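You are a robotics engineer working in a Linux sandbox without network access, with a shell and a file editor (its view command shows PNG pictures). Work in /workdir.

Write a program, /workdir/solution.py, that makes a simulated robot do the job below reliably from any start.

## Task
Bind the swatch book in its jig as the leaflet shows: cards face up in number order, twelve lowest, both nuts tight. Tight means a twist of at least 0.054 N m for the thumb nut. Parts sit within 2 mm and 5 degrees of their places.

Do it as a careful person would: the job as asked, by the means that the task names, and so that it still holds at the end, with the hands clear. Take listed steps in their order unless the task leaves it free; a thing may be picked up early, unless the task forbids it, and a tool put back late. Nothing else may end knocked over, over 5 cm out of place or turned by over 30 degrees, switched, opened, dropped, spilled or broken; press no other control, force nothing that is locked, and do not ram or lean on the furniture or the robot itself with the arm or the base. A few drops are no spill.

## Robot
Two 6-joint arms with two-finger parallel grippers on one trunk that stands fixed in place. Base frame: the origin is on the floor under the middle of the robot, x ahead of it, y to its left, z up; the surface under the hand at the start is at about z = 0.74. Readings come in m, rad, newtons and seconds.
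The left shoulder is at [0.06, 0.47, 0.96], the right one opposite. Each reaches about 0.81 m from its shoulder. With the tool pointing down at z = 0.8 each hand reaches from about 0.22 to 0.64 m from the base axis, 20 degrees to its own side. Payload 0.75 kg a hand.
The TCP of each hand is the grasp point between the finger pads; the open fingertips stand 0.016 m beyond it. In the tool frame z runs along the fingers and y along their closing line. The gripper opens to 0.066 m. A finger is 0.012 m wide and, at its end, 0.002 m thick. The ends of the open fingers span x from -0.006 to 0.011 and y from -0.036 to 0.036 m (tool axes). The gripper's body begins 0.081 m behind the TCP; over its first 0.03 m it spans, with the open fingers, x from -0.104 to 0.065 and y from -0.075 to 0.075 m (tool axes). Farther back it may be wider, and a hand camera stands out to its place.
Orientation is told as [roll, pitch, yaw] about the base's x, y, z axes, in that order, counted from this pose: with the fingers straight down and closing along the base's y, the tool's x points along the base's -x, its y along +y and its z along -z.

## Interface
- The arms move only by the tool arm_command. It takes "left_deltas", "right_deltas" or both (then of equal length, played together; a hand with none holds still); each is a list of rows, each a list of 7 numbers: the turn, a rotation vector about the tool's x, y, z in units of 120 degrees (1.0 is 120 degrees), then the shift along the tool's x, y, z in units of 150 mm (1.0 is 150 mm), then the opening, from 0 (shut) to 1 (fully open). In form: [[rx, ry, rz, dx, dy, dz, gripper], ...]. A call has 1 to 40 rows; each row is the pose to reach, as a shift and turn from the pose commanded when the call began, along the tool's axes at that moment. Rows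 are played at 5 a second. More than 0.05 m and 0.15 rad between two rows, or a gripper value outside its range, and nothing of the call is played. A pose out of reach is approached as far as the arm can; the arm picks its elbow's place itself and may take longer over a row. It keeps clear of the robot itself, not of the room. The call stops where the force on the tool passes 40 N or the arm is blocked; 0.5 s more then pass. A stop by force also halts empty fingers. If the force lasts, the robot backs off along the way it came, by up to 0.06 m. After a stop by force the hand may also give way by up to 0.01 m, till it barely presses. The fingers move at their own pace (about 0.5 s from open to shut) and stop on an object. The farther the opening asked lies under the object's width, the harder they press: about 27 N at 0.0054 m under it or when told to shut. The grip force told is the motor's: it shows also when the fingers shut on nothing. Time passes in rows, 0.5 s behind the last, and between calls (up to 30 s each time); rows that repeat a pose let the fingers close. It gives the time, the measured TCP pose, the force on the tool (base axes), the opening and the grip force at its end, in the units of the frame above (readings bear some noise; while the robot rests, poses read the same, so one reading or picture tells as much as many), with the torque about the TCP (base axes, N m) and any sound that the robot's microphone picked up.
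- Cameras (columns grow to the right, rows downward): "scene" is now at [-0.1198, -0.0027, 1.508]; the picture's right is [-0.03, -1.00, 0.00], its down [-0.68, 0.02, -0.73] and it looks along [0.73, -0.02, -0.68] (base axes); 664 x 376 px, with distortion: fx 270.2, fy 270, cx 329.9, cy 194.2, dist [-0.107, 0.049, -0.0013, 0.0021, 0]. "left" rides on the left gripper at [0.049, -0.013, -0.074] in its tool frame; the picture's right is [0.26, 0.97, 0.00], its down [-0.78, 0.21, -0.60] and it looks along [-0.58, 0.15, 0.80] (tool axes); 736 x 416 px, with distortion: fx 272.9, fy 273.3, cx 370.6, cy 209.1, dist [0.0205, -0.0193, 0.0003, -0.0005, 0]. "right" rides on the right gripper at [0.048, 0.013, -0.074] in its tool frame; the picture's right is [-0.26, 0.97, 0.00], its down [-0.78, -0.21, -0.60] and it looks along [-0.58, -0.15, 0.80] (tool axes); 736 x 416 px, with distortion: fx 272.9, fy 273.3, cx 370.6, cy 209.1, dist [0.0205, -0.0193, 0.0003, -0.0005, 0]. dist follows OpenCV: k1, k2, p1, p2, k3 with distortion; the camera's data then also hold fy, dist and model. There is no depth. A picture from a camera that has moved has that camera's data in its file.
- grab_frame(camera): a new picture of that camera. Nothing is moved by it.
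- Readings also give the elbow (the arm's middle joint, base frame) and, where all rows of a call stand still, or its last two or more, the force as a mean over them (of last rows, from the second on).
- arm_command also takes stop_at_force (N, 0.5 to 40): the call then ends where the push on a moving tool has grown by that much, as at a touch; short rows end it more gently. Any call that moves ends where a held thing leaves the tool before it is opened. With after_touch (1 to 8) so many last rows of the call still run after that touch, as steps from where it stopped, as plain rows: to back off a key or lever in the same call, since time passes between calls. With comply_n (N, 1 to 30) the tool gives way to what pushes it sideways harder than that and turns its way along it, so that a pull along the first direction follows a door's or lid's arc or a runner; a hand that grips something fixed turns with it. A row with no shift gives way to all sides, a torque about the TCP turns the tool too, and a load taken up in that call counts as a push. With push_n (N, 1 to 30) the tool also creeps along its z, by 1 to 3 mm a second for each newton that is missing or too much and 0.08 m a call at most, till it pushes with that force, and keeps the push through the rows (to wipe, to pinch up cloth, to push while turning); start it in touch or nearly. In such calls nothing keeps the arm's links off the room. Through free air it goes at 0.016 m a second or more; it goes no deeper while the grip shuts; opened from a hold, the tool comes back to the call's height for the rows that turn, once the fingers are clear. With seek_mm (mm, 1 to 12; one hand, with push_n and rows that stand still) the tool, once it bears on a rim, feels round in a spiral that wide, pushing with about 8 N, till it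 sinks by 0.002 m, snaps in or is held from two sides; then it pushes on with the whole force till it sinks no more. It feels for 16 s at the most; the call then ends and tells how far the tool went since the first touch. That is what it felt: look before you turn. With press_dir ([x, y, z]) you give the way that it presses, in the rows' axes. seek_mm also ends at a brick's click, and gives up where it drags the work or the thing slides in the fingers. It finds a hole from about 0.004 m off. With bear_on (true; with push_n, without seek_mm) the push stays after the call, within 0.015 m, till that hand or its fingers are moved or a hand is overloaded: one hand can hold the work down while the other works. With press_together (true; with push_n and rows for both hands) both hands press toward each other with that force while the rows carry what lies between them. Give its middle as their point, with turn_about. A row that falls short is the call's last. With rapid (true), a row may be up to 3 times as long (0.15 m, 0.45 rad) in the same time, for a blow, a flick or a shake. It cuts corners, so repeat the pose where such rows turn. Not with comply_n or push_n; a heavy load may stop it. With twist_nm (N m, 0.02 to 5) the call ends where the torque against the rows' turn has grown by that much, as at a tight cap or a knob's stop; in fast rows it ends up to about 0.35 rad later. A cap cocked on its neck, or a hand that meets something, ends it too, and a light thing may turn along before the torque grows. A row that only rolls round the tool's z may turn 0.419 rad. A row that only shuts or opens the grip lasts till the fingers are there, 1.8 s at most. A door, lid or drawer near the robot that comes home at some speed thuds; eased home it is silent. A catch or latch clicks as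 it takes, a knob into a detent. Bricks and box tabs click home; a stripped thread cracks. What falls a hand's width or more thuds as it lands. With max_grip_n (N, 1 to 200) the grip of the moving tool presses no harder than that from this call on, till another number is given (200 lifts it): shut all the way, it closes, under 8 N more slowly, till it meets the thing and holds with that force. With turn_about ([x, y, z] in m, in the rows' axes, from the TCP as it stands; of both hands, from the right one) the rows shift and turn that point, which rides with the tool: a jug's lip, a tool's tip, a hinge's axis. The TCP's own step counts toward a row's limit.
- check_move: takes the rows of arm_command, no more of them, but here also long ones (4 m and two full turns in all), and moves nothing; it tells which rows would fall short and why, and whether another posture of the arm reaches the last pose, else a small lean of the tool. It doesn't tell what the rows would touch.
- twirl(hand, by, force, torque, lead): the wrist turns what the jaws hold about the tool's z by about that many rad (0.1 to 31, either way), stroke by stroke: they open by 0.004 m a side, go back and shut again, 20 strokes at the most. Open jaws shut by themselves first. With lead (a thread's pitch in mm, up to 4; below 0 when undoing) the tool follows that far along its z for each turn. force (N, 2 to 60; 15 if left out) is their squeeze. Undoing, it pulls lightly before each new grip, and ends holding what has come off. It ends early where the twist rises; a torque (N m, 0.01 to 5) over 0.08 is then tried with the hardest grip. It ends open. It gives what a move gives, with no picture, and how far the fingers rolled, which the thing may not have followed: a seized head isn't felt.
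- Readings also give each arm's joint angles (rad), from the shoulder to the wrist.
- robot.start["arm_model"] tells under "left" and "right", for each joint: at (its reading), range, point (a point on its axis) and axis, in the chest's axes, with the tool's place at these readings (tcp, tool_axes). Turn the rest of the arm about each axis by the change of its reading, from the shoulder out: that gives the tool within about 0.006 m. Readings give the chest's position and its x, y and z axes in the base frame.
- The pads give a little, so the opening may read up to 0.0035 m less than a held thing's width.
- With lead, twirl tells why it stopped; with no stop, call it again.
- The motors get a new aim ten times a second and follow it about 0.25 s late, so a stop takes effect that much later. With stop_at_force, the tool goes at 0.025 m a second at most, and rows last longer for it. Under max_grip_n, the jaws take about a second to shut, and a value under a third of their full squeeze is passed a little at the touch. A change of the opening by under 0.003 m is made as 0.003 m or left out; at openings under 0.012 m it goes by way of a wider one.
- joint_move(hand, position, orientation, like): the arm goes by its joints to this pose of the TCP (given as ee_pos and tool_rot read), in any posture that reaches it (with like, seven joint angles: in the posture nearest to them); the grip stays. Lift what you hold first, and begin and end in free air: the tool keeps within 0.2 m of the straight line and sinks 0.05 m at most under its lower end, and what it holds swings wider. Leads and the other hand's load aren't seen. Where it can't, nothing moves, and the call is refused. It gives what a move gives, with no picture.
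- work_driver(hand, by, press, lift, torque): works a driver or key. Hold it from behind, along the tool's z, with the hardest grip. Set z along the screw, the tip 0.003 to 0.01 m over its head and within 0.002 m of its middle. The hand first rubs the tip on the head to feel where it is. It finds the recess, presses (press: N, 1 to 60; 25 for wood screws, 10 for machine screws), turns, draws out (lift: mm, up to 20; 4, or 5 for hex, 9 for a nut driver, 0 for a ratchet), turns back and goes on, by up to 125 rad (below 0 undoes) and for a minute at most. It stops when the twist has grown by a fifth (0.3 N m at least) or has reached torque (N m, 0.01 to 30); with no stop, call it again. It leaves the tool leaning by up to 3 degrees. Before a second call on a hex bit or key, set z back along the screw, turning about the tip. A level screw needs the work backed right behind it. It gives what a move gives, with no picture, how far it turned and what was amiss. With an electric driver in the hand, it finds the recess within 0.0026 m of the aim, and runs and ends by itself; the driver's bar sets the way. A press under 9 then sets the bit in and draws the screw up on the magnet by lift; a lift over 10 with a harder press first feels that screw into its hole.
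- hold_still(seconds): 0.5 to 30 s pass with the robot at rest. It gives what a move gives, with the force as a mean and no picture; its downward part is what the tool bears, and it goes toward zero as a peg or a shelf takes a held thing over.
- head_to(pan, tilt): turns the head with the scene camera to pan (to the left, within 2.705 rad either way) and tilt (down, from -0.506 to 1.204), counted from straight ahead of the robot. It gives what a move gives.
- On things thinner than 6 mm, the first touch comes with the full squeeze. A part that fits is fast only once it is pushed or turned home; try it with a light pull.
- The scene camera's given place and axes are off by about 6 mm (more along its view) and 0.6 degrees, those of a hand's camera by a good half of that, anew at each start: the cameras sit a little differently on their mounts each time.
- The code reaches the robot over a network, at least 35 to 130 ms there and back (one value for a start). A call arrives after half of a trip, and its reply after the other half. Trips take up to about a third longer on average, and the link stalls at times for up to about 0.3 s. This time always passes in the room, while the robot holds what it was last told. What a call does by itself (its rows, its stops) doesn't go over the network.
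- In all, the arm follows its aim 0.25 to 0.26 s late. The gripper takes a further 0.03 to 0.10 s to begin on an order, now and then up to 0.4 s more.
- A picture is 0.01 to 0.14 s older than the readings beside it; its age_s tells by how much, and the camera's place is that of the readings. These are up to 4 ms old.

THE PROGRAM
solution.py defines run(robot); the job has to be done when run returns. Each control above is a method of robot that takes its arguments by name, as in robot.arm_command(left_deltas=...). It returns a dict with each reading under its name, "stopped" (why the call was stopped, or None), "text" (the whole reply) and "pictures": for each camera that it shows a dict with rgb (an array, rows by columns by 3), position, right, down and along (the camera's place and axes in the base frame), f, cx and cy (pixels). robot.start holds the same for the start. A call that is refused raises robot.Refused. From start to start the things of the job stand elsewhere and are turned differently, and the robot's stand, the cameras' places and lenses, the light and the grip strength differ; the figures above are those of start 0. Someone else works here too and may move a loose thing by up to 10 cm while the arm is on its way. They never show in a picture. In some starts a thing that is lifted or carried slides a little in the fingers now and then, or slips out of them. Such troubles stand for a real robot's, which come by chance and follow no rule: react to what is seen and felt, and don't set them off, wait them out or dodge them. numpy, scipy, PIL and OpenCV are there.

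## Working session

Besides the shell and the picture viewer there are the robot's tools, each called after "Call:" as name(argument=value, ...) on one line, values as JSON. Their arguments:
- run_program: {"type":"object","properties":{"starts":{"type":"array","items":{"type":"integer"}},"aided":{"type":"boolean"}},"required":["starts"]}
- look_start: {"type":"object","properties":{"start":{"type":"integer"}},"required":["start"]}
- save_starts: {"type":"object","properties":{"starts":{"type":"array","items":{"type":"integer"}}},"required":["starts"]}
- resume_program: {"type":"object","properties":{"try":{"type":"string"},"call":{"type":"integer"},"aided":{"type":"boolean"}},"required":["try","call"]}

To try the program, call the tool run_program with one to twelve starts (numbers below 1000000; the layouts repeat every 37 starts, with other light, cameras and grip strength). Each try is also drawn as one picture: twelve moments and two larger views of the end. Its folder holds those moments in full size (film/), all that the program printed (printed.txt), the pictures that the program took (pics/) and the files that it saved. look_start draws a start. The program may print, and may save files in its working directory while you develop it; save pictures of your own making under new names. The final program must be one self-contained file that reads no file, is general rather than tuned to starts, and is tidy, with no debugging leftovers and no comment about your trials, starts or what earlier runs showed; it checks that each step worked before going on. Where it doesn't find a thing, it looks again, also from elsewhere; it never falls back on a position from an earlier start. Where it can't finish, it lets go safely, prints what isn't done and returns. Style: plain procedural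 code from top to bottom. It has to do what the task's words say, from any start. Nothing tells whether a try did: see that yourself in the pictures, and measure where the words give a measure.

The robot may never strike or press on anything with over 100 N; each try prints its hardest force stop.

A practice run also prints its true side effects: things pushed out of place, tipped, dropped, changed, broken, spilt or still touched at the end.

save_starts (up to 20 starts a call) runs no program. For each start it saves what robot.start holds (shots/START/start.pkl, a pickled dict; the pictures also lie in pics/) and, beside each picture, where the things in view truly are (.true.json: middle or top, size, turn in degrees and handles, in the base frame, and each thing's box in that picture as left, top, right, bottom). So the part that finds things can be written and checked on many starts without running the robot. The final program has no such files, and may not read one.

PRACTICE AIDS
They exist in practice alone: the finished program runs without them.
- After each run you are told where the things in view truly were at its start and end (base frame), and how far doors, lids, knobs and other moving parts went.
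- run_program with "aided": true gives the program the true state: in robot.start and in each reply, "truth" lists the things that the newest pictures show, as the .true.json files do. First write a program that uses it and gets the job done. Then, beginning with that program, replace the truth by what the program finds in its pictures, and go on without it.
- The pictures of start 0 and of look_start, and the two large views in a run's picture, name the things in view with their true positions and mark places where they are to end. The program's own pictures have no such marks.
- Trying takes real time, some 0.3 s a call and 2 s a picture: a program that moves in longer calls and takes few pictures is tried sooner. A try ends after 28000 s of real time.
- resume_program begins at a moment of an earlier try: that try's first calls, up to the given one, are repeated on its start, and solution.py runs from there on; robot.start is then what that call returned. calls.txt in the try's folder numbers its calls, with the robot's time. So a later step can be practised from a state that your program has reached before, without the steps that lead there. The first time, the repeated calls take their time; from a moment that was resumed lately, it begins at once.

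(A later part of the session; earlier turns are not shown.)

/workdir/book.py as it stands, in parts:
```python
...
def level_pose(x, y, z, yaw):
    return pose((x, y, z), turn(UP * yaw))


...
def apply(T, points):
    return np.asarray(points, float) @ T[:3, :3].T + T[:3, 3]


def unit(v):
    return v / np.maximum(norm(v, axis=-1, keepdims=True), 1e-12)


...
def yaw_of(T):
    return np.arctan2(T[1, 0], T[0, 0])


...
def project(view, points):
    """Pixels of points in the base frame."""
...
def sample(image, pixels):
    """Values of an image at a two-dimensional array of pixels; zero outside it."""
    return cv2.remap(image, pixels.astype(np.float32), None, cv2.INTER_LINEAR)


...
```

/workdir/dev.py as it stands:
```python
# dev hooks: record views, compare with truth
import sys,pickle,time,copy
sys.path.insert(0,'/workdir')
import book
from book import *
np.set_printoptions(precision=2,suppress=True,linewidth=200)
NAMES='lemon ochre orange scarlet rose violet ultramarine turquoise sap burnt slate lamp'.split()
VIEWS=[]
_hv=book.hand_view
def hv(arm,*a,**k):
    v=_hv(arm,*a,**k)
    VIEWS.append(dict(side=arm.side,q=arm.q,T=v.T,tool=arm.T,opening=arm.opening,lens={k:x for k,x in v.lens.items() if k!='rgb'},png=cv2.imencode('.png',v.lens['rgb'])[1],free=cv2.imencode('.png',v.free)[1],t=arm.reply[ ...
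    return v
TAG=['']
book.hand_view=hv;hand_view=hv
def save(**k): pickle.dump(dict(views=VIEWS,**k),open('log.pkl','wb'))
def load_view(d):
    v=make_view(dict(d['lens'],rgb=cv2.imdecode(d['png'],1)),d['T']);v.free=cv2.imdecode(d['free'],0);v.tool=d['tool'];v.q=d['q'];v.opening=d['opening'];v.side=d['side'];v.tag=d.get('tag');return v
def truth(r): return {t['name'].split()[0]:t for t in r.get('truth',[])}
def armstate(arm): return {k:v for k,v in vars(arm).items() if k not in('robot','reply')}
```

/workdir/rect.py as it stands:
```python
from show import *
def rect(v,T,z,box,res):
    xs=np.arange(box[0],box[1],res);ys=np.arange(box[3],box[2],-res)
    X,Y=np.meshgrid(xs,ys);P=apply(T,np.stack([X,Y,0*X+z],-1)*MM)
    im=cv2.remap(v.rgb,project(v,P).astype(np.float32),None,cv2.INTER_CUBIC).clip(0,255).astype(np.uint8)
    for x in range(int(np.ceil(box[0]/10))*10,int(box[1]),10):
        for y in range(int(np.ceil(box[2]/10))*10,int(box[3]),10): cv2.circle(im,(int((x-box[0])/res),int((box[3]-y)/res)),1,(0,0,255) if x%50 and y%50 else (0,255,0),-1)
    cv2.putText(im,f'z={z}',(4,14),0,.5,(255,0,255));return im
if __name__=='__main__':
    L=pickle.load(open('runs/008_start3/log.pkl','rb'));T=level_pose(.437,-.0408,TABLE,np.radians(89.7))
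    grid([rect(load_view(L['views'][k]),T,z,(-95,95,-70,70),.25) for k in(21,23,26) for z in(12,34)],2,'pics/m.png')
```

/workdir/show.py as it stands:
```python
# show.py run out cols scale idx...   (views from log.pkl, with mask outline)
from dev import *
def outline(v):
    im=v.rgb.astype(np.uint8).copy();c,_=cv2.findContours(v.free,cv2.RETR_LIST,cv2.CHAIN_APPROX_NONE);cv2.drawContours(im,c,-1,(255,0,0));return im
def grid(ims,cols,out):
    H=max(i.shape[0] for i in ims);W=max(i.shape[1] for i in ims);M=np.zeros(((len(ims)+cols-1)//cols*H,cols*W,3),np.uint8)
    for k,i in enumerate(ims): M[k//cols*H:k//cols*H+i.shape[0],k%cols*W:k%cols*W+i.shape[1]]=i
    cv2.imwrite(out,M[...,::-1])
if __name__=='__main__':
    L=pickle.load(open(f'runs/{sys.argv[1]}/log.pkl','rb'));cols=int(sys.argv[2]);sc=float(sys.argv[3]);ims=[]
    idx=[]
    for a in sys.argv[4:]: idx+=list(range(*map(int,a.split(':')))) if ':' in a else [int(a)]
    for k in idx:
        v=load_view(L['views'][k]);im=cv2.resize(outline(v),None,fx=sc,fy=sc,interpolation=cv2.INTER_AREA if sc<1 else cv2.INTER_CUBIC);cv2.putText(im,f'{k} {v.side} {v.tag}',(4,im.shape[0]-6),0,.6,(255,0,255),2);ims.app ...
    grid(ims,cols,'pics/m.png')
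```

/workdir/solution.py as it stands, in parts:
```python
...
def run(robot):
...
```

View /workdir/pics/m.png

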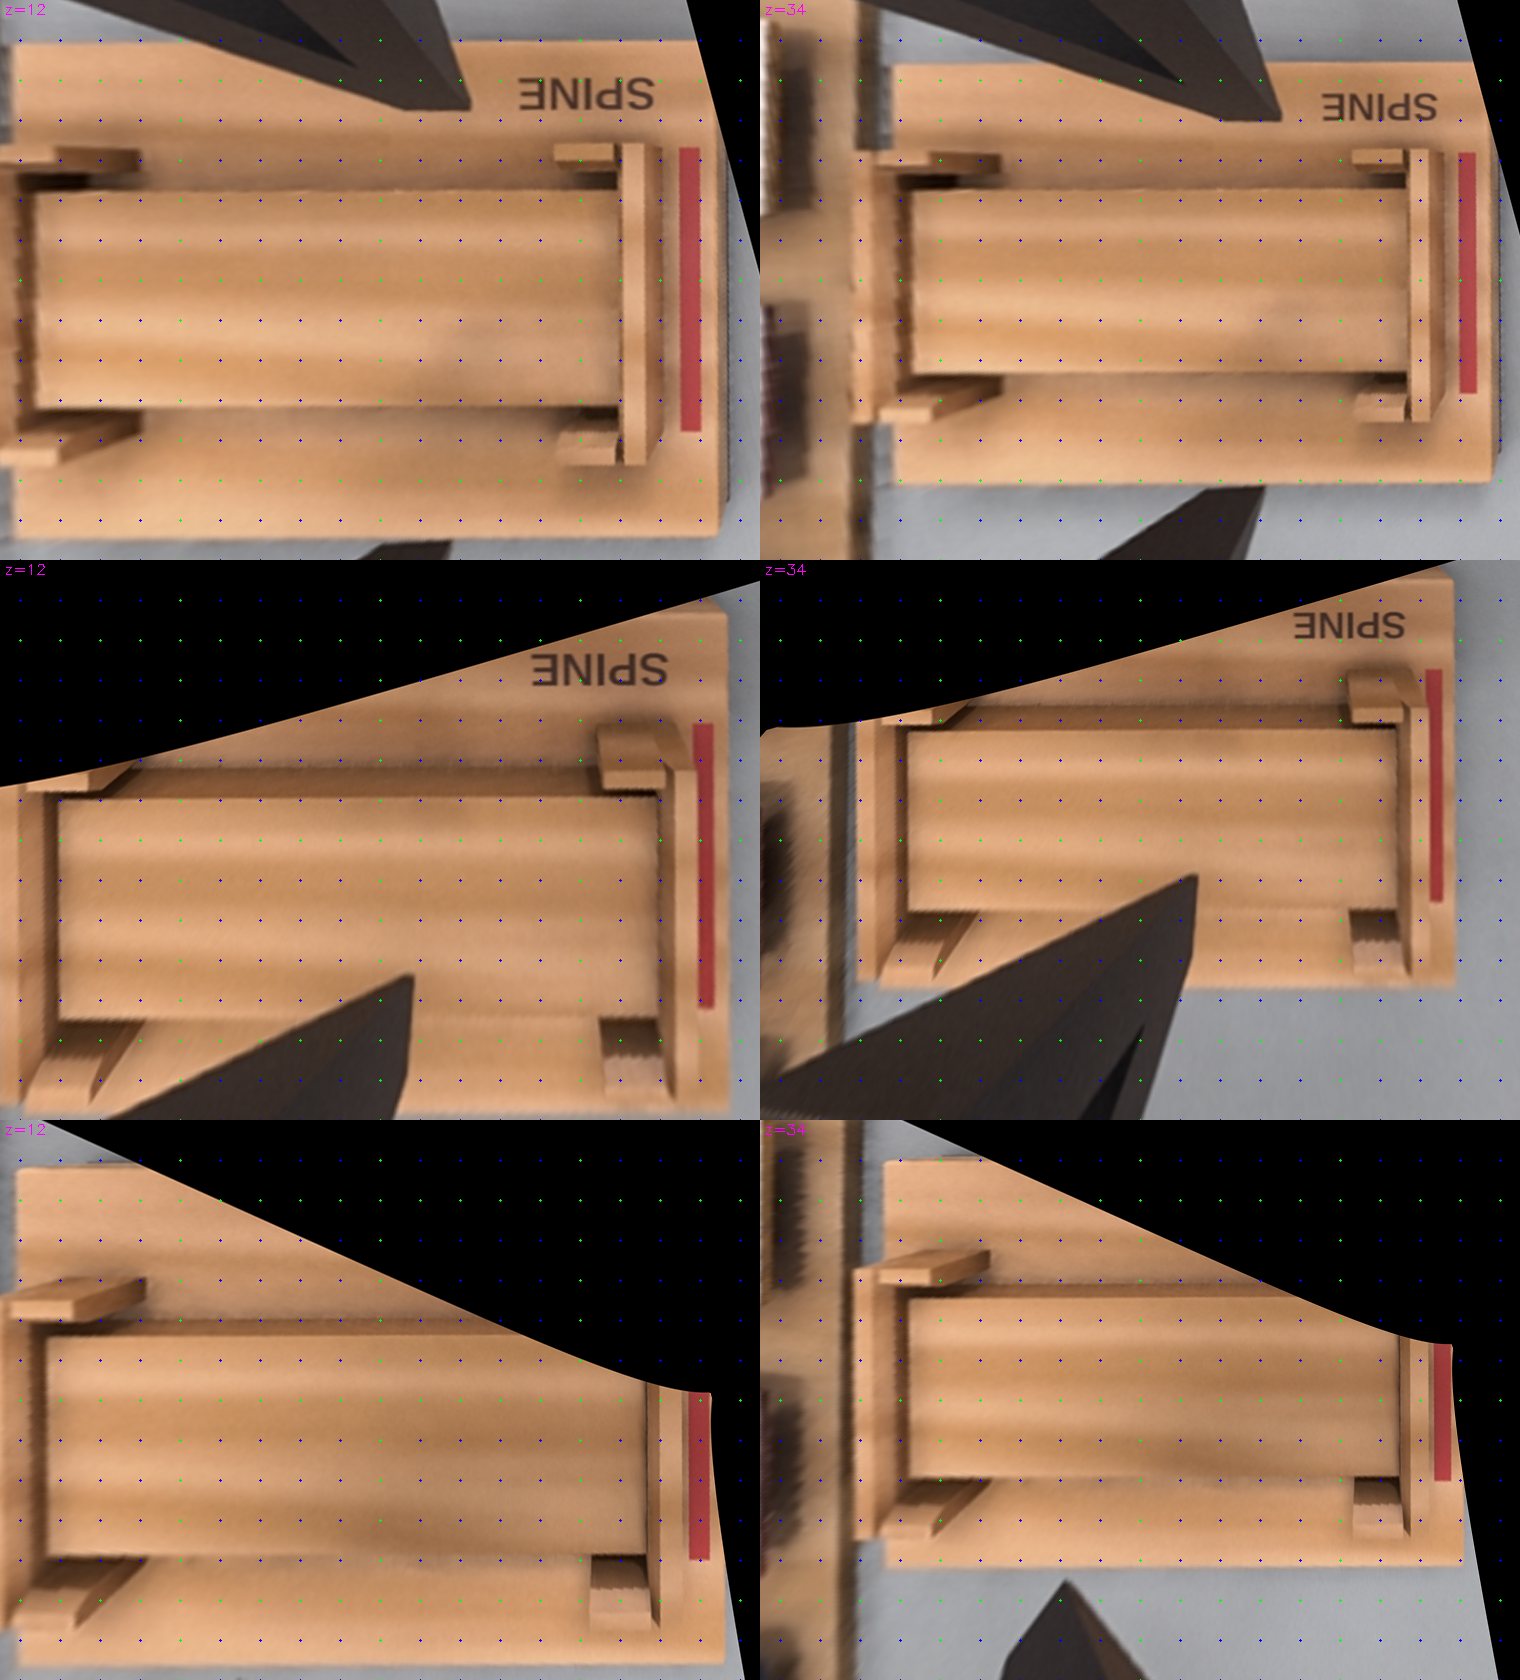

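```bash
cd /workdir; cat > boxfit.py <<'E'
from show import *
def bedges(b,sp):
    lo,hi=np.array(b[::2]),np.array(b[1::2]);out=[]
    for ax in range(3):
        o=[k for k in range(3) if k!=ax]
        for s in itertools.product((0,1),repeat=2):
            for t in sp[ax]:
                p=np.zeros(3);p[ax]=lo[ax]+t*(hi[ax]-lo[ax])
                for k,ss in zip(o,s): p[k]=(lo,hi)[ss][k]
                out.append(np.r_[p,np.eye(3)[ax]])
    return np.array(out)
def visible(P,eye,B):
    ok=np.ones(len(P),bool);d=eye-P
    for b in B:
        lo,hi=np.array(b[::2])+.05,np.array(b[1::2])-.05
        t0=(lo-P)/d;t1=(hi-P)/d;a=np.minimum(t0,t1).max(1);c=np.maximum(t0,t1).min(1);ok&=~((a<c)&(c>0)&(a<1))
    return ok
def boxfit(V,model,p,Ts,which,radii=(4,3,2,1.5,1.5),draw=None):
    p=np.array(p,float);n=len(p)
    SP=[[(np.arange(c)+.5)/c for c in [int(np.clip((b[2*a+1]-b[2*a])/3,0,20)) for a in range(3)]] for b in model(p)]
    E=lambda p:np.vstack([bedges(b,s) for b,s in zip(model(p),SP)])
    E0=E(p);dE=np.array([(E(p+e)-E0)[:,:3] for e in np.eye(n)]);p0=p.copy();P=lambda p:E0[:,:3]+np.tensordot(p-p0,dE,1)
    z=np.zeros(3*len(Ts));TT=lambda z,k:Ts[k]@level_pose(z[3*k]*MM,z[3*k+1]*MM,0,z[3*k+2]*DEG)
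    for rad in radii:
        M=[]
        for v,k in zip(V,which):
            T=TT(z,k);Q=P(p);ok=visible(Q,apply(inv(T),v.T[:3,3])/MM,model(p))
            a=project(v,apply(T,Q*MM));t=unit(project(v,apply(T,(Q+.1*E0[:,3:])*MM))-a);nn=np.stack([t[:,1],-t[:,0]],1)
            ss=np.arange(-rad-1,rad+1.01,.25);px=a[:,None]+nn[:,None]*ss[:,None];im=cv2.GaussianBlur(v.rgb,(0,0),.6)
            q=sum(sample(im,px+t[:,None]*d) for d in(-1,0,1))/3;g=norm(q[:,4:]-q[:,:-4],axis=2);kk=g.argmax(1);ok&=(sample(v.free.astype('f4'),px)>.99).all(1)&(kk>0)&(kk<g.shape[1]-1)&(g.max(1)>7)
            M.append((ok,(a+nn*ss[kk+2][:,None])[ok],nn[ok]))
        def f(x): return np.r_[np.concatenate([((project(v,apply(TT(x[n:],k),P(x[:n])[m[0]]*MM))-m[1])*m[2]).sum(1) for v,k,m in zip(V,which,M)]),(x[:n]-p0)*.1]
        r=least_squares(f,np.r_[p,z],loss='cauchy',f_scale=rad/5);p,z=r.x[:n],r.x[n:]
    print(p,z,np.median(np.abs(r.fun)))
    if draw:
        ims=[]
        for i in draw:
            v=V[i];T=TT(z,which[i]);Q=P(p);Q=Q[visible(Q,apply(inv(T),v.T[:3,3])/MM,model(p))];a=project(v,apply(T,Q*MM));lo=np.clip(a.min(0)-10,0,[700,400]).astype(int);hi=np.clip(a.max(0)+10,0,[736,416]).astype(int)
            s=760/max(hi-lo);im=cv2.resize(v.rgb[lo[1]:hi[1],lo[0]:hi[0]],None,fx=s,fy=s,interpolation=cv2.INTER_CUBIC).clip(0,255).astype('u1')
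            for u in (a-lo+.5)*s-.5: cv2.circle(im,tuple(u.round().astype(int)),1,(0,0,255),-1)
            ims.append(im)
        grid(ims,2,'pics/m.png')
    return p,[TT(z,k) for k in range(len(Ts))]
if __name__=='__main__':
    def model(p):
        hb,hd,hw,wd,xi,xo,yi,yo,s0,s1,xb,r0,r1,ry,yw,bx,by=p
        return [(-bx,bx,-by,by,0,hb),(-xb,xb,-wd,wd,hb,hd),(xi,xo,-yw,yw,hb,hw),(-xo,-xi,-yw,yw,hb,hw)]+[(*sorted((a*s0,a*s1)),*sorted((b*yi,b*yo)),hb,hw) for a in(1,-1) for b in(1,-1)]+[(r0,r1,-ry,ry,hb,hb+.11)]
    V=[];Ts=[];W=[]
    for run in('008_start3','008_start4'):
        L=pickle.load(open(f'runs/{run}/log.pkl','rb'));c=L['truth']['binding']['centre'];o=(.002,-.0015) if run[-1]=='3' else (.0032,-.002)
        for k in range(20,29): V.append(load_view(L['views'][k]));W.append(len(Ts));Ts.append(level_pose(c[0]+o[0],c[1]+o[1],TABLE,np.radians(89.7)))
    print('hb,hd,hw,wd,xi,xo,yi,yo,s0,s1,xb,r0,r1,ry,yw,bx,by')
    boxfit(V,model,[17,28,34,24,67,71.5,30,34,53,65.5,65,76.5,81.5,34,34,85,60],Ts,W,draw=[1,3,6,10])
E
python boxfit.py
```

```text
hb,hd,hw,wd,xi,xo,yi,yo,s0,s1,xb,r0,r1,ry,yw,bx,by
[18.57 28.46 34.59 23.7  66.93 71.53 30.14 33.69 52.59 65.17 64.91 75.45 80.36 33.72 33.69 84.23 59.06] [ 1.8  -1.14  0.42  1.56 -1.21  0.26  1.81 -1.1   0.26  1.35 -0.46  0.27  0.81 -0.66  0.15  1.91 -1.23  0.33  1.19 -0.42  0.18  0.55 -0.28  0.05  1.22 -1.45  0.05  0.52  1.71 -0.06  0.25  1.22 -0.13
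  1.24  2.21  0.12 -0.29  1.2  -0.25 -0.04  1.66 -0.09  0.41 -0.03  0.03 -0.36  2.1  -0.23 -2.19  2.32 -0.59 -0.94  0.87 -0.28] 0.2503312879241423
```

View /workdir/pics/m.png

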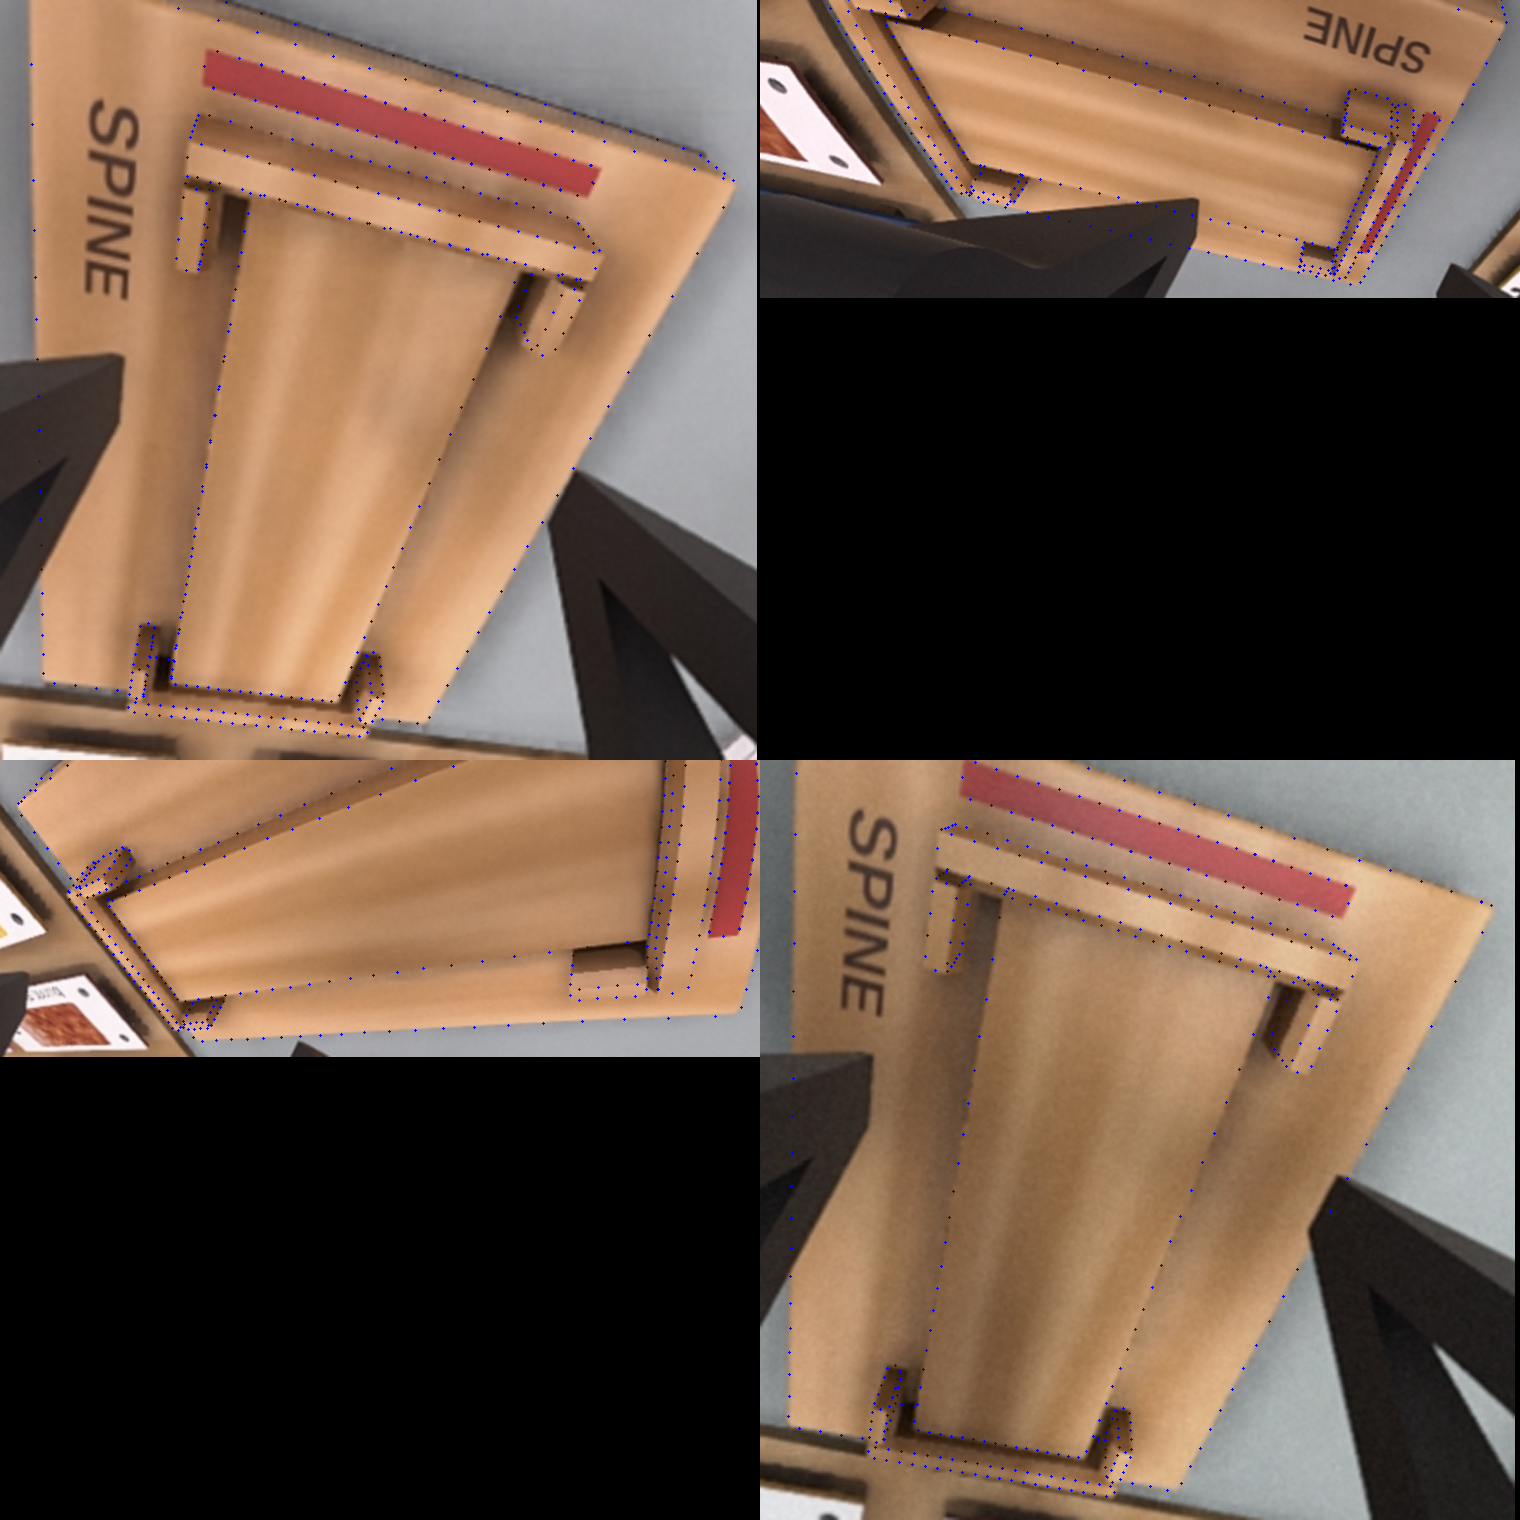

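```bash
cd /workdir
python - <<'E'
from show import *
ims=[]
for run in('008_start3','008_start4'):
    L=pickle.load(open(f'runs/{run}/log.pkl','rb'))
    for k in (29,30,31,32,33,36):
        v=load_view(L['views'][k]);ims.append(v.rgb[:290,110:620].astype('u1'))
grid(ims,3,'pics/m.png')
E
cp pics/m.png pics/m2.png; python show.py 008_start3 2 1 38:43
```

```text
(no output)
```

View /workdir/pics/m2.png

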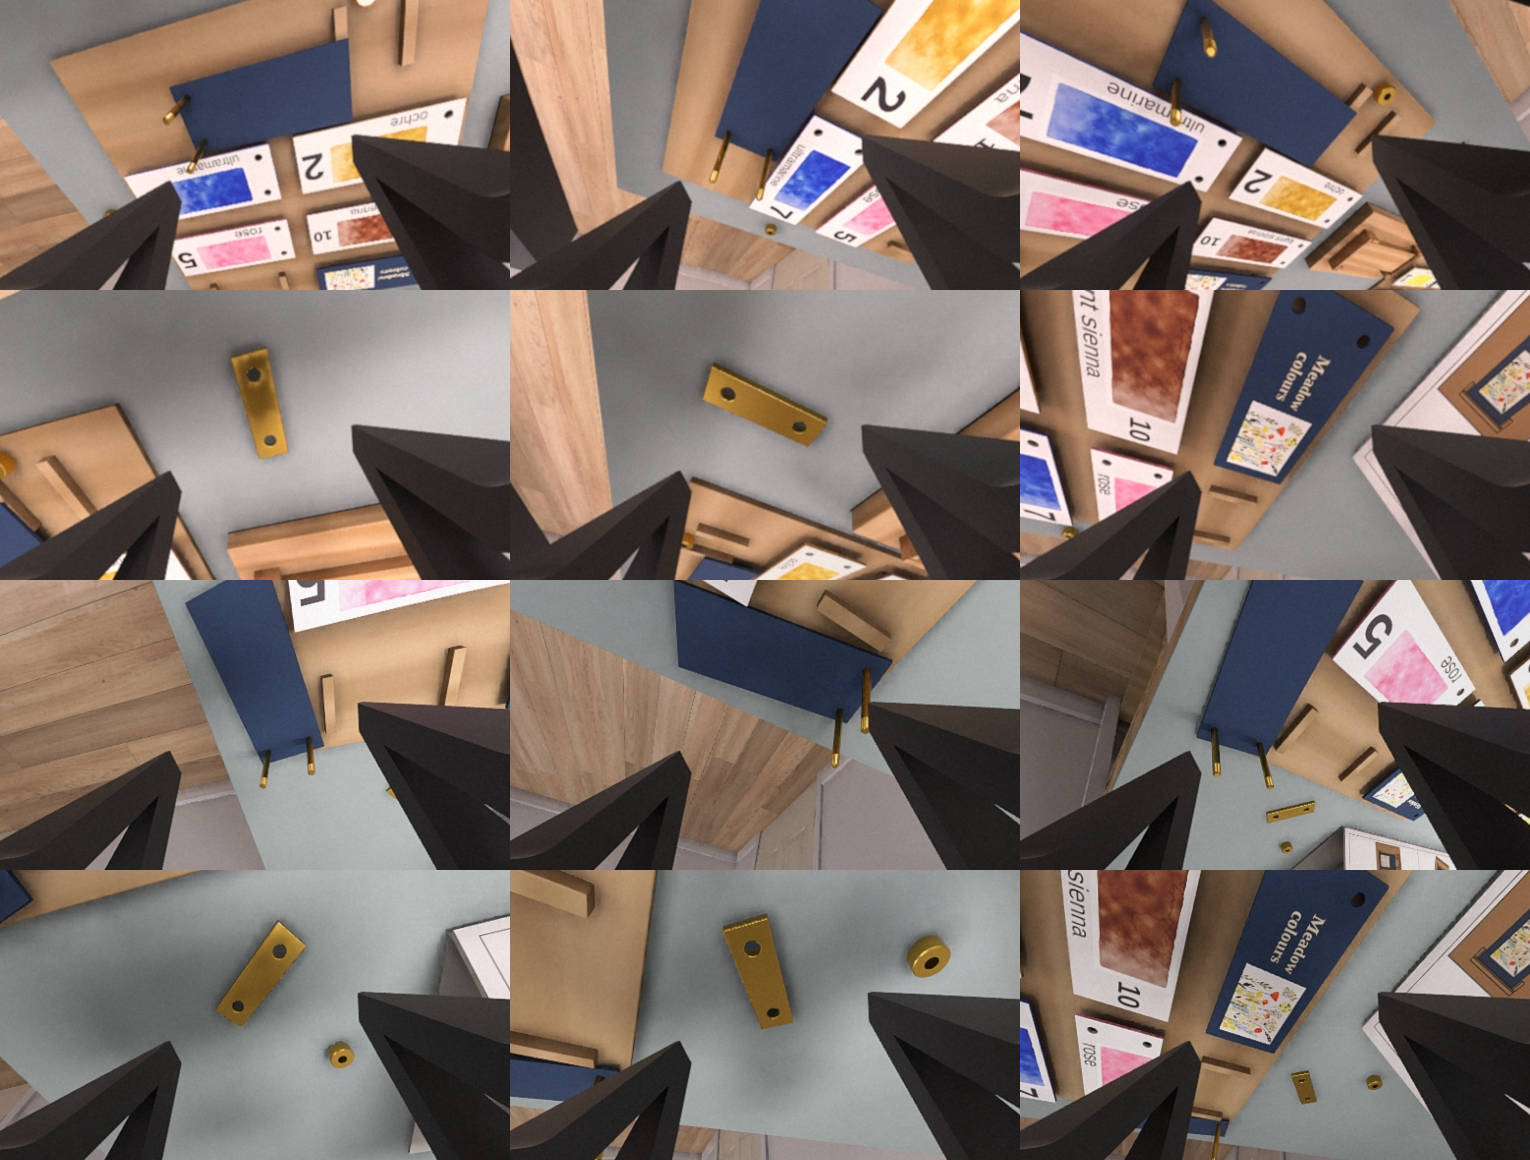

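View /workdir/pics/m.png

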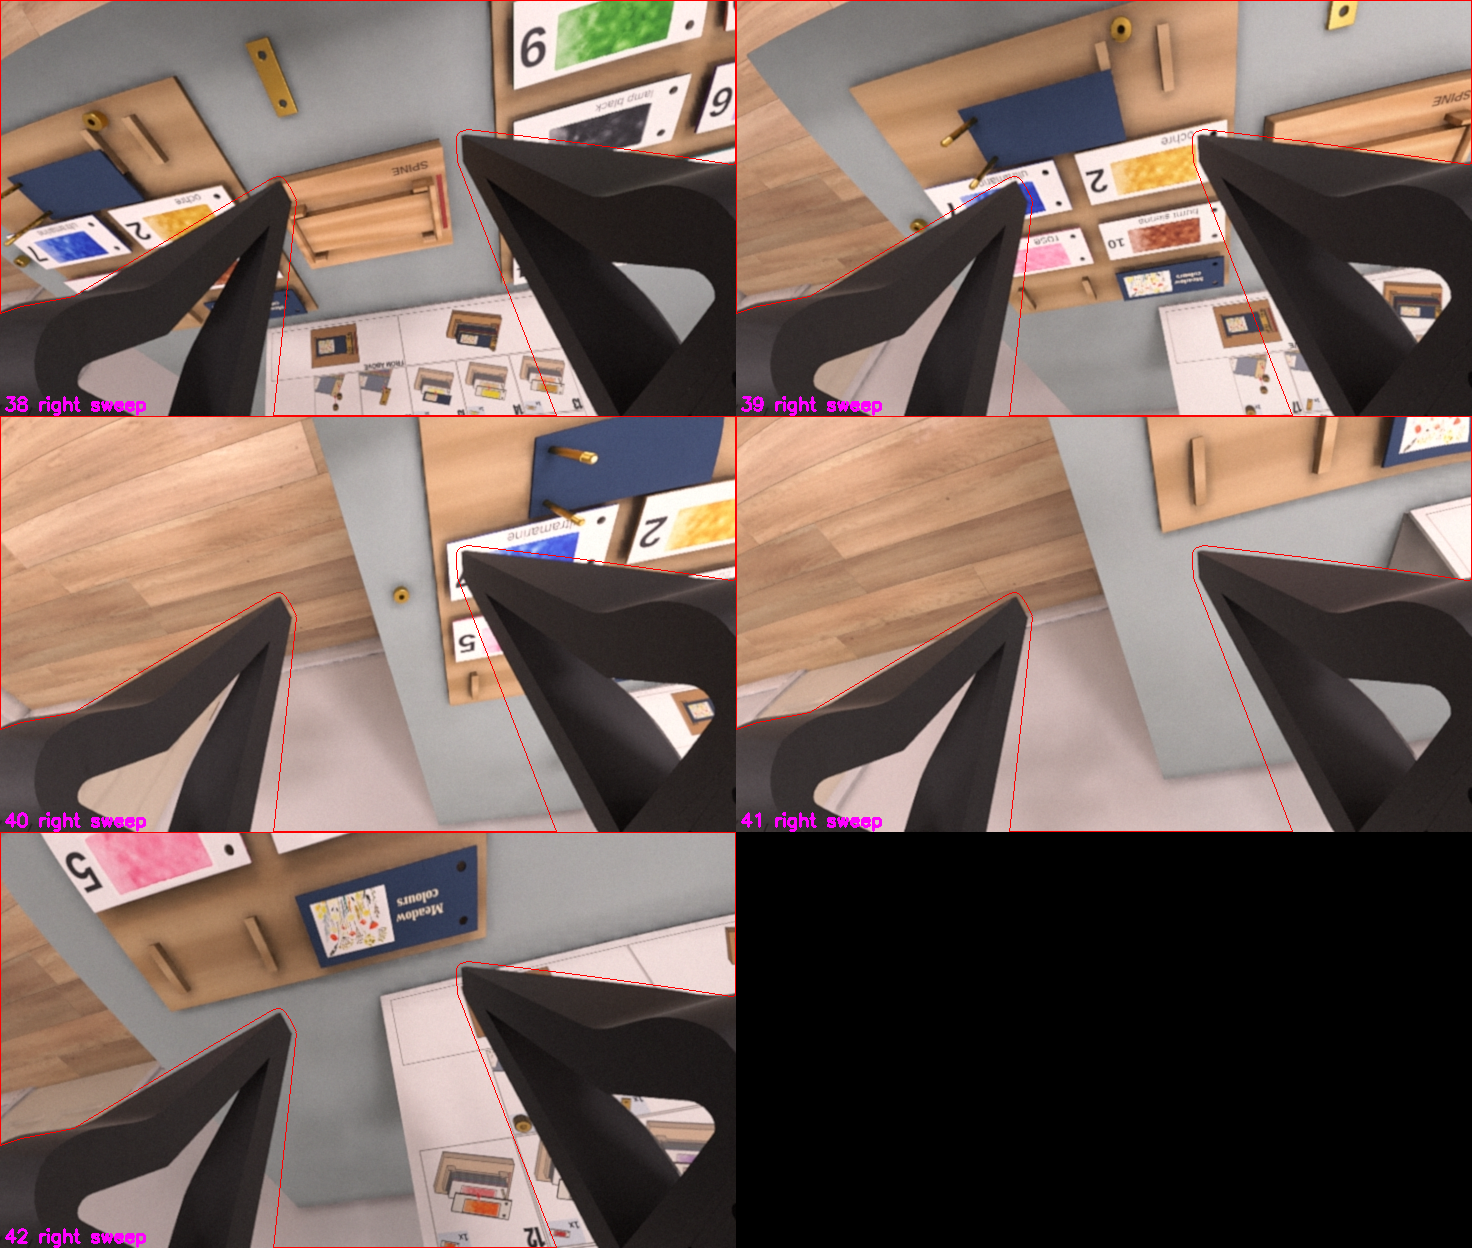

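```bash
cd /workdir; cat > lay.py <<'E'
import json,numpy as np
for s in range(37):
    tr={}
    for c in('left','right','scene'): tr.update({t['name'].split()[0]:t for t in json.load(open(f'shots/{s}/pics/000_{c}.true.json'))['things']})
    f=lambda n:(f"({tr[n]['centre'][0]:.2f},{tr[n]['centre'][1]:.2f},{tr[n]['foot_top_z'][0]*1e3-740:.0f}) y{tr[n]['yaw']:.0f} t{tr[n]['tilt']} r{np.hypot(tr[n]['centre'][0]-.06,tr[n]['centre'][1]+.47):.2f}" if n in tr else '-')
    print(s,'jig',tr['binding']['centre'][:2],'back',f('back'),'bar',f('spine'),[ (k,t['size']) for k,t in tr.items() if 'nut' in t['name']])
E
python lay.py
python - <<'E'
from rect import *
L=pickle.load(open('runs/008_start4/log.pkl','rb'));C=L['cards'];T=level_pose(*np.mean([C[k][:3,3] for k in(2,7,10,5)],0)[:2],TABLE,yaw_of(C[2]))
grid([rect(load_view(L['views'][k]),T,z,(-170,170,-185,185),.5) for k,z in((13,6),(14,14),(42,6),(39,6))],2,'pics/m.png')
E
```

```text
0 jig [0.485, -0.09] back (0.68,-0.38,0) y165 t3 r0.62 bar (0.33,0.00,0) y-99 t0 r0.54 []
1 jig [0.485, 0.06] back (0.64,-0.31,0) y-175 t9 r0.60 bar (0.48,-0.14,17) y-31 t0 r0.53 []
2 jig [0.485, 0.01] back (0.63,-0.38,0) y33 t11 r0.57 bar (0.43,-0.38,17) y38 t0 r0.38 []
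3 jig [0.435, -0.04] back (0.33,-0.31,6) y90 t4 r0.31 bar (0.29,-0.08,0) y89 t0 r0.46 []
4 jig [0.435, 0.01] back (0.50,-0.42,0) y-172 t6 r0.44 bar (0.62,-0.30,0) y38 t0 r0.58 []
5 jig [0.485, 0.01] back (0.67,-0.38,0) y-1 t7 r0.62 bar (0.33,-0.23,6) y-178 t0 r0.36 []
6 jig [0.485, 0.06] back (0.64,-0.34,0) y154 t9 r0.59 bar (0.36,-0.17,6) y40 t13 r0.43 []
7 jig [0.485, -0.04] back (0.67,-0.36,0) y71 t7 r0.62 bar (0.36,-0.43,6) y12 t0 r0.30 []
8 jig [0.435, -0.14] back (0.51,-0.57,-3) y77 t13 r0.46 bar (0.32,-0.07,0) y158 t0 r0.47 []
9 jig [0.435, 0.01] back (0.62,-0.35,0) y179 t3 r0.58 bar (0.39,-0.42,0) y-146 t8 r0.34 []
10 jig [0.535, 0.01] back (0.74,-0.32,0) y70 t0 r0.69 bar (0.36,-0.25,0) y-39 t12 r0.37 []
11 jig [0.485, 0.06] back (0.68,-0.26,0) y-80 t0 r0.65 bar (0.33,-0.25,6) y-28 t0 r0.35 []
12 jig [0.535, -0.09] back (0.74,-0.41,0) y-160 t3 r0.68 bar (0.43,0.04,0) y164 t0 r0.63 []
13 jig [0.485, -0.04] back (0.66,-0.38,0) y-64 t16 r0.61 bar (0.32,-0.45,6) y149 t0 r0.26 []
14 jig [0.535, -0.09] back (0.71,-0.48,0) y-139 t7 r0.65 bar (0.44,-0.47,6) y177 t0 r0.38 []
15 jig [0.435, -0.04] back (0.62,-0.34,0) y-109 t5 r0.58 bar (0.27,-0.34,6) y-165 t0 r0.25 []
16 jig [0.535, 0.01] back (0.71,-0.39,0) y-90 t7 r0.66 bar (0.53,-0.44,0) y-75 t12 r0.47 []
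17 jig [0.385, 0.01] back (0.54,-0.33,0) y-80 t20 r0.50 bar (0.49,-0.06,0) y98 t0 r0.60 []
18 jig [0.485, 0.01] back (0.32,-0.39,6) y93 t0 r0.27 bar (0.54,-0.25,17) y57 t0 r0.52 []
19 jig [0.385, -0.09] back (0.52,-0.43,6) y16 t10 r0.46 bar (0.41,-0.25,17) y33 t0 r0.41 []
20 jig [0.435, 0.06] back (0.63,-0.28,0) y-14 t7 r0.60 bar (0.29,0.04,0) y-116 t0 r0.56 []
21 jig [0.535, 0.01] back (0.74,-0.30,0) y-141 t7 r0.70 bar (0.47,-0.16,6) y-137 t20 r0.51 []
22 jig [0.435, -0.09] back (0.56,-0.37,0) y-177 t10 r0.51 bar (0.39,-0.46,17) y63 t0 r0.33 []
23 jig [0.485, -0.04] back (0.59,-0.46,0) y161 t13 r0.53 bar (0.33,-0.05,0) y-105 t0 r0.50 []
24 jig [0.435, 0.01] back (0.57,-0.34,4) y38 t6 r0.53 bar (0.57,-0.09,0) y167 t7 r0.64 []
25 jig [0.535, 0.01] back (0.68,-0.34,14) y-110 t0 r0.63 bar (0.50,-0.19,17) y-154 t0 r0.52 []
26 jig [0.485, 0.01] back (0.31,-0.34,6) y-91 t0 r0.28 bar (0.57,-0.19,17) y-150 t0 r0.58 []
27 jig [0.435, 0.06] back (0.56,-0.38,0) y173 t7 r0.51 bar (0.28,0.10,0) y-161 t0 r0.61 []
28 jig [0.435, 0.01] back (0.60,-0.39,0) y166 t9 r0.54 bar (0.30,0.04,0) y-106 t0 r0.56 []
29 jig [0.535, -0.04] back (0.69,-0.46,0) y-144 t5 r0.63 bar (0.39,-0.20,6) y-80 t0 r0.43 []
30 jig [0.435, 0.01] back (0.58,-0.36,0) y170 t9 r0.53 bar (0.32,0.04,0) y-64 t0 r0.57 []
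31 jig [0.535, -0.04] back (0.72,-0.40,0) y171 t3 r0.67 bar (0.35,-0.30,0) y146 t13 r0.33 []
32 jig [0.535, -0.04] back (0.72,-0.34,0) y171 t7 r0.67 bar (0.51,-0.42,13) y134 t8 r0.45 []
33 jig [0.435, -0.09] back (0.61,-0.46,0) y153 t4 r0.55 bar (0.48,-0.50,17) y-106 t0 r0.42 []
34 jig [0.485, 0.06] back (0.60,-0.24,0) y-179 t12 r0.59 bar (0.48,-0.07,17) y-96 t0 r0.58 []
35 jig [0.535, -0.04] back (0.73,-0.37,0) y-85 t0 r0.68 bar (0.37,-0.47,0) y163 t11 r0.31 []
36 jig [0.485, 0.06] back (0.67,-0.25,0) y14 t7 r0.65 bar (0.62,-0.06,0) y84 t23 r0.69 []
```

View /workdir/pics/m.png

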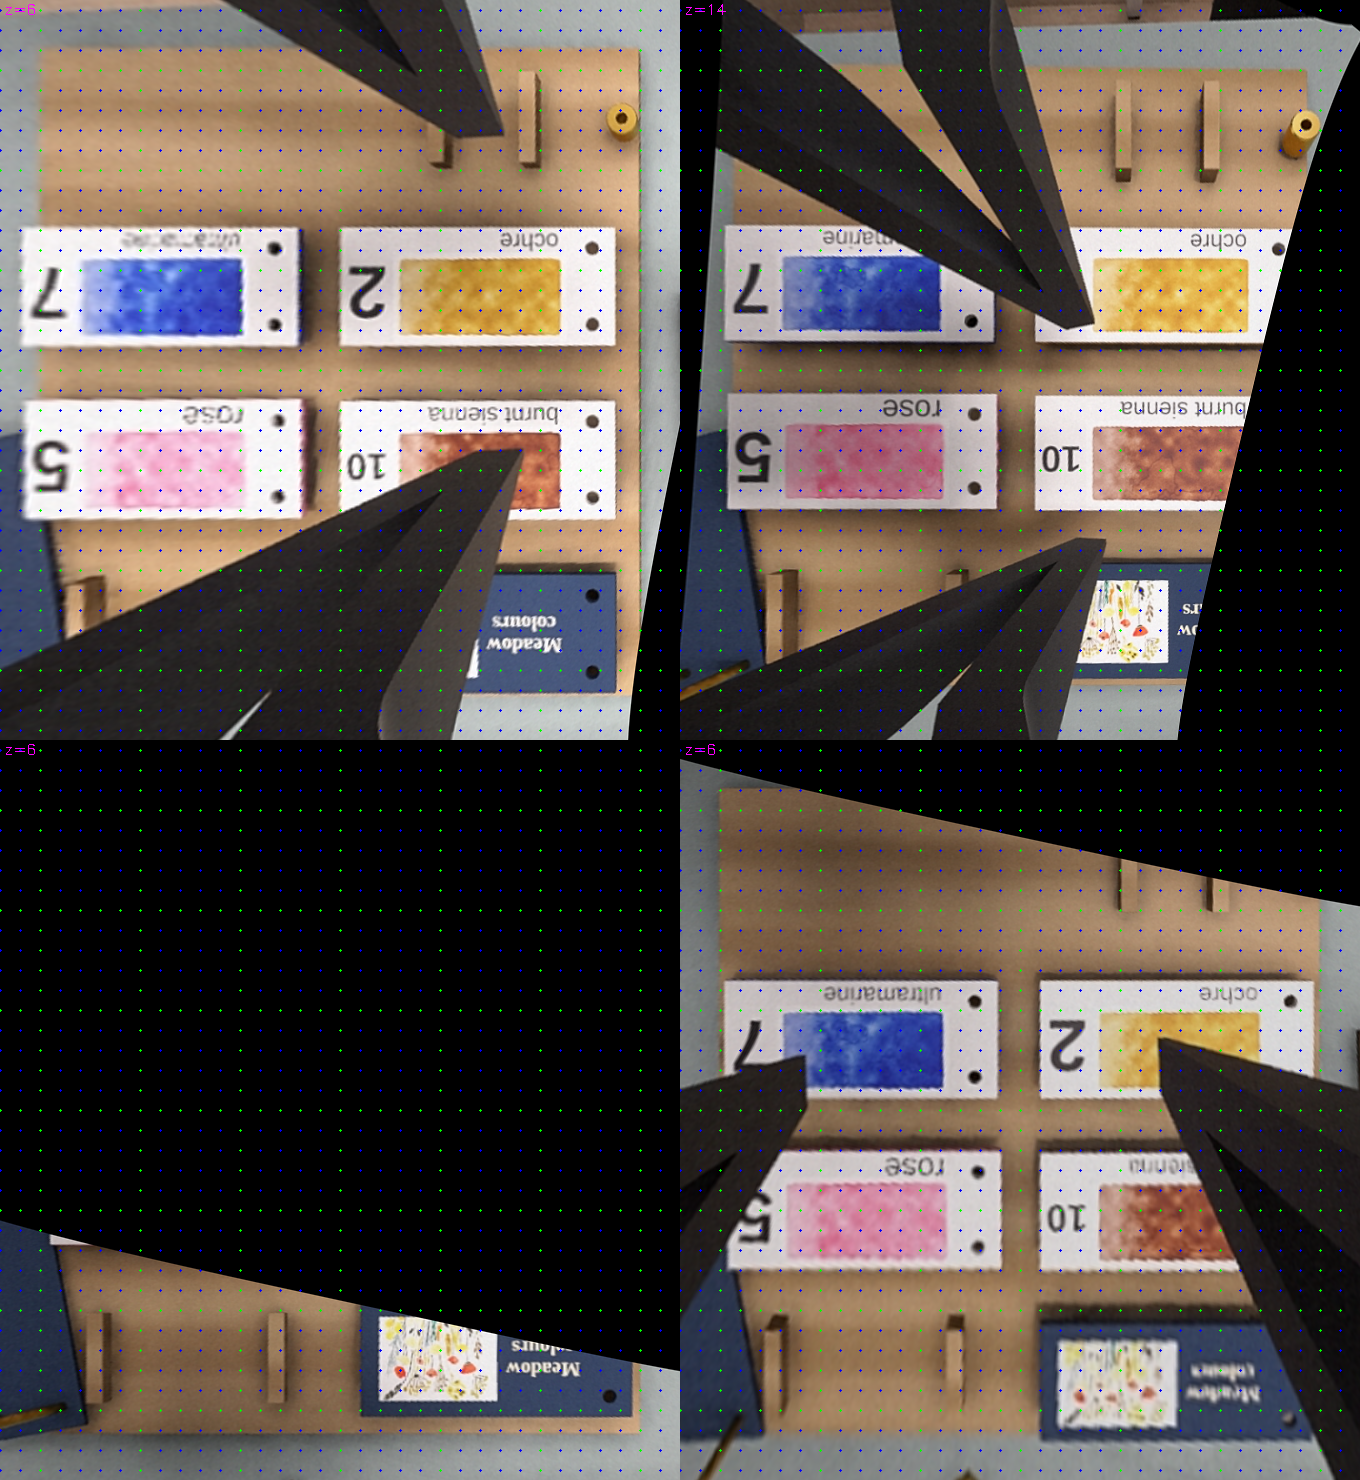

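```bash
cd /workdir
python - <<'E'
from show import *
ims=[]
def crop(v,p,r,s):
    a=project(v,np.array(p)).round().astype(int);im=cv2.copyMakeBorder(v.rgb,200,200,200,200,0)[a[1]+200-r:a[1]+200+r,a[0]+200-r:a[0]+200+r]
    return cv2.resize(im,(s,s),interpolation=cv2.INTER_CUBIC).clip(0,255).astype('u1')
L=pickle.load(open('runs/008_start4/log.pkl','rb'));V=lambda k:load_view(L['views'][k])
for k in(30,31,29): ims.append(crop(V(k),(.55,-.413,.772),55,500))
ims.append(crop(V(33),(.652,-.272,.745),35,500));ims.append(crop(V(14),(.29,-.106,.75),35,500))
L=pickle.load(open('runs/008_start3/log.pkl','rb'))
ims.append(crop(V(40),(.332,-.365,.785),55,500))
grid(ims,3,'pics/m.png')
E
```

```text
(no output)
```

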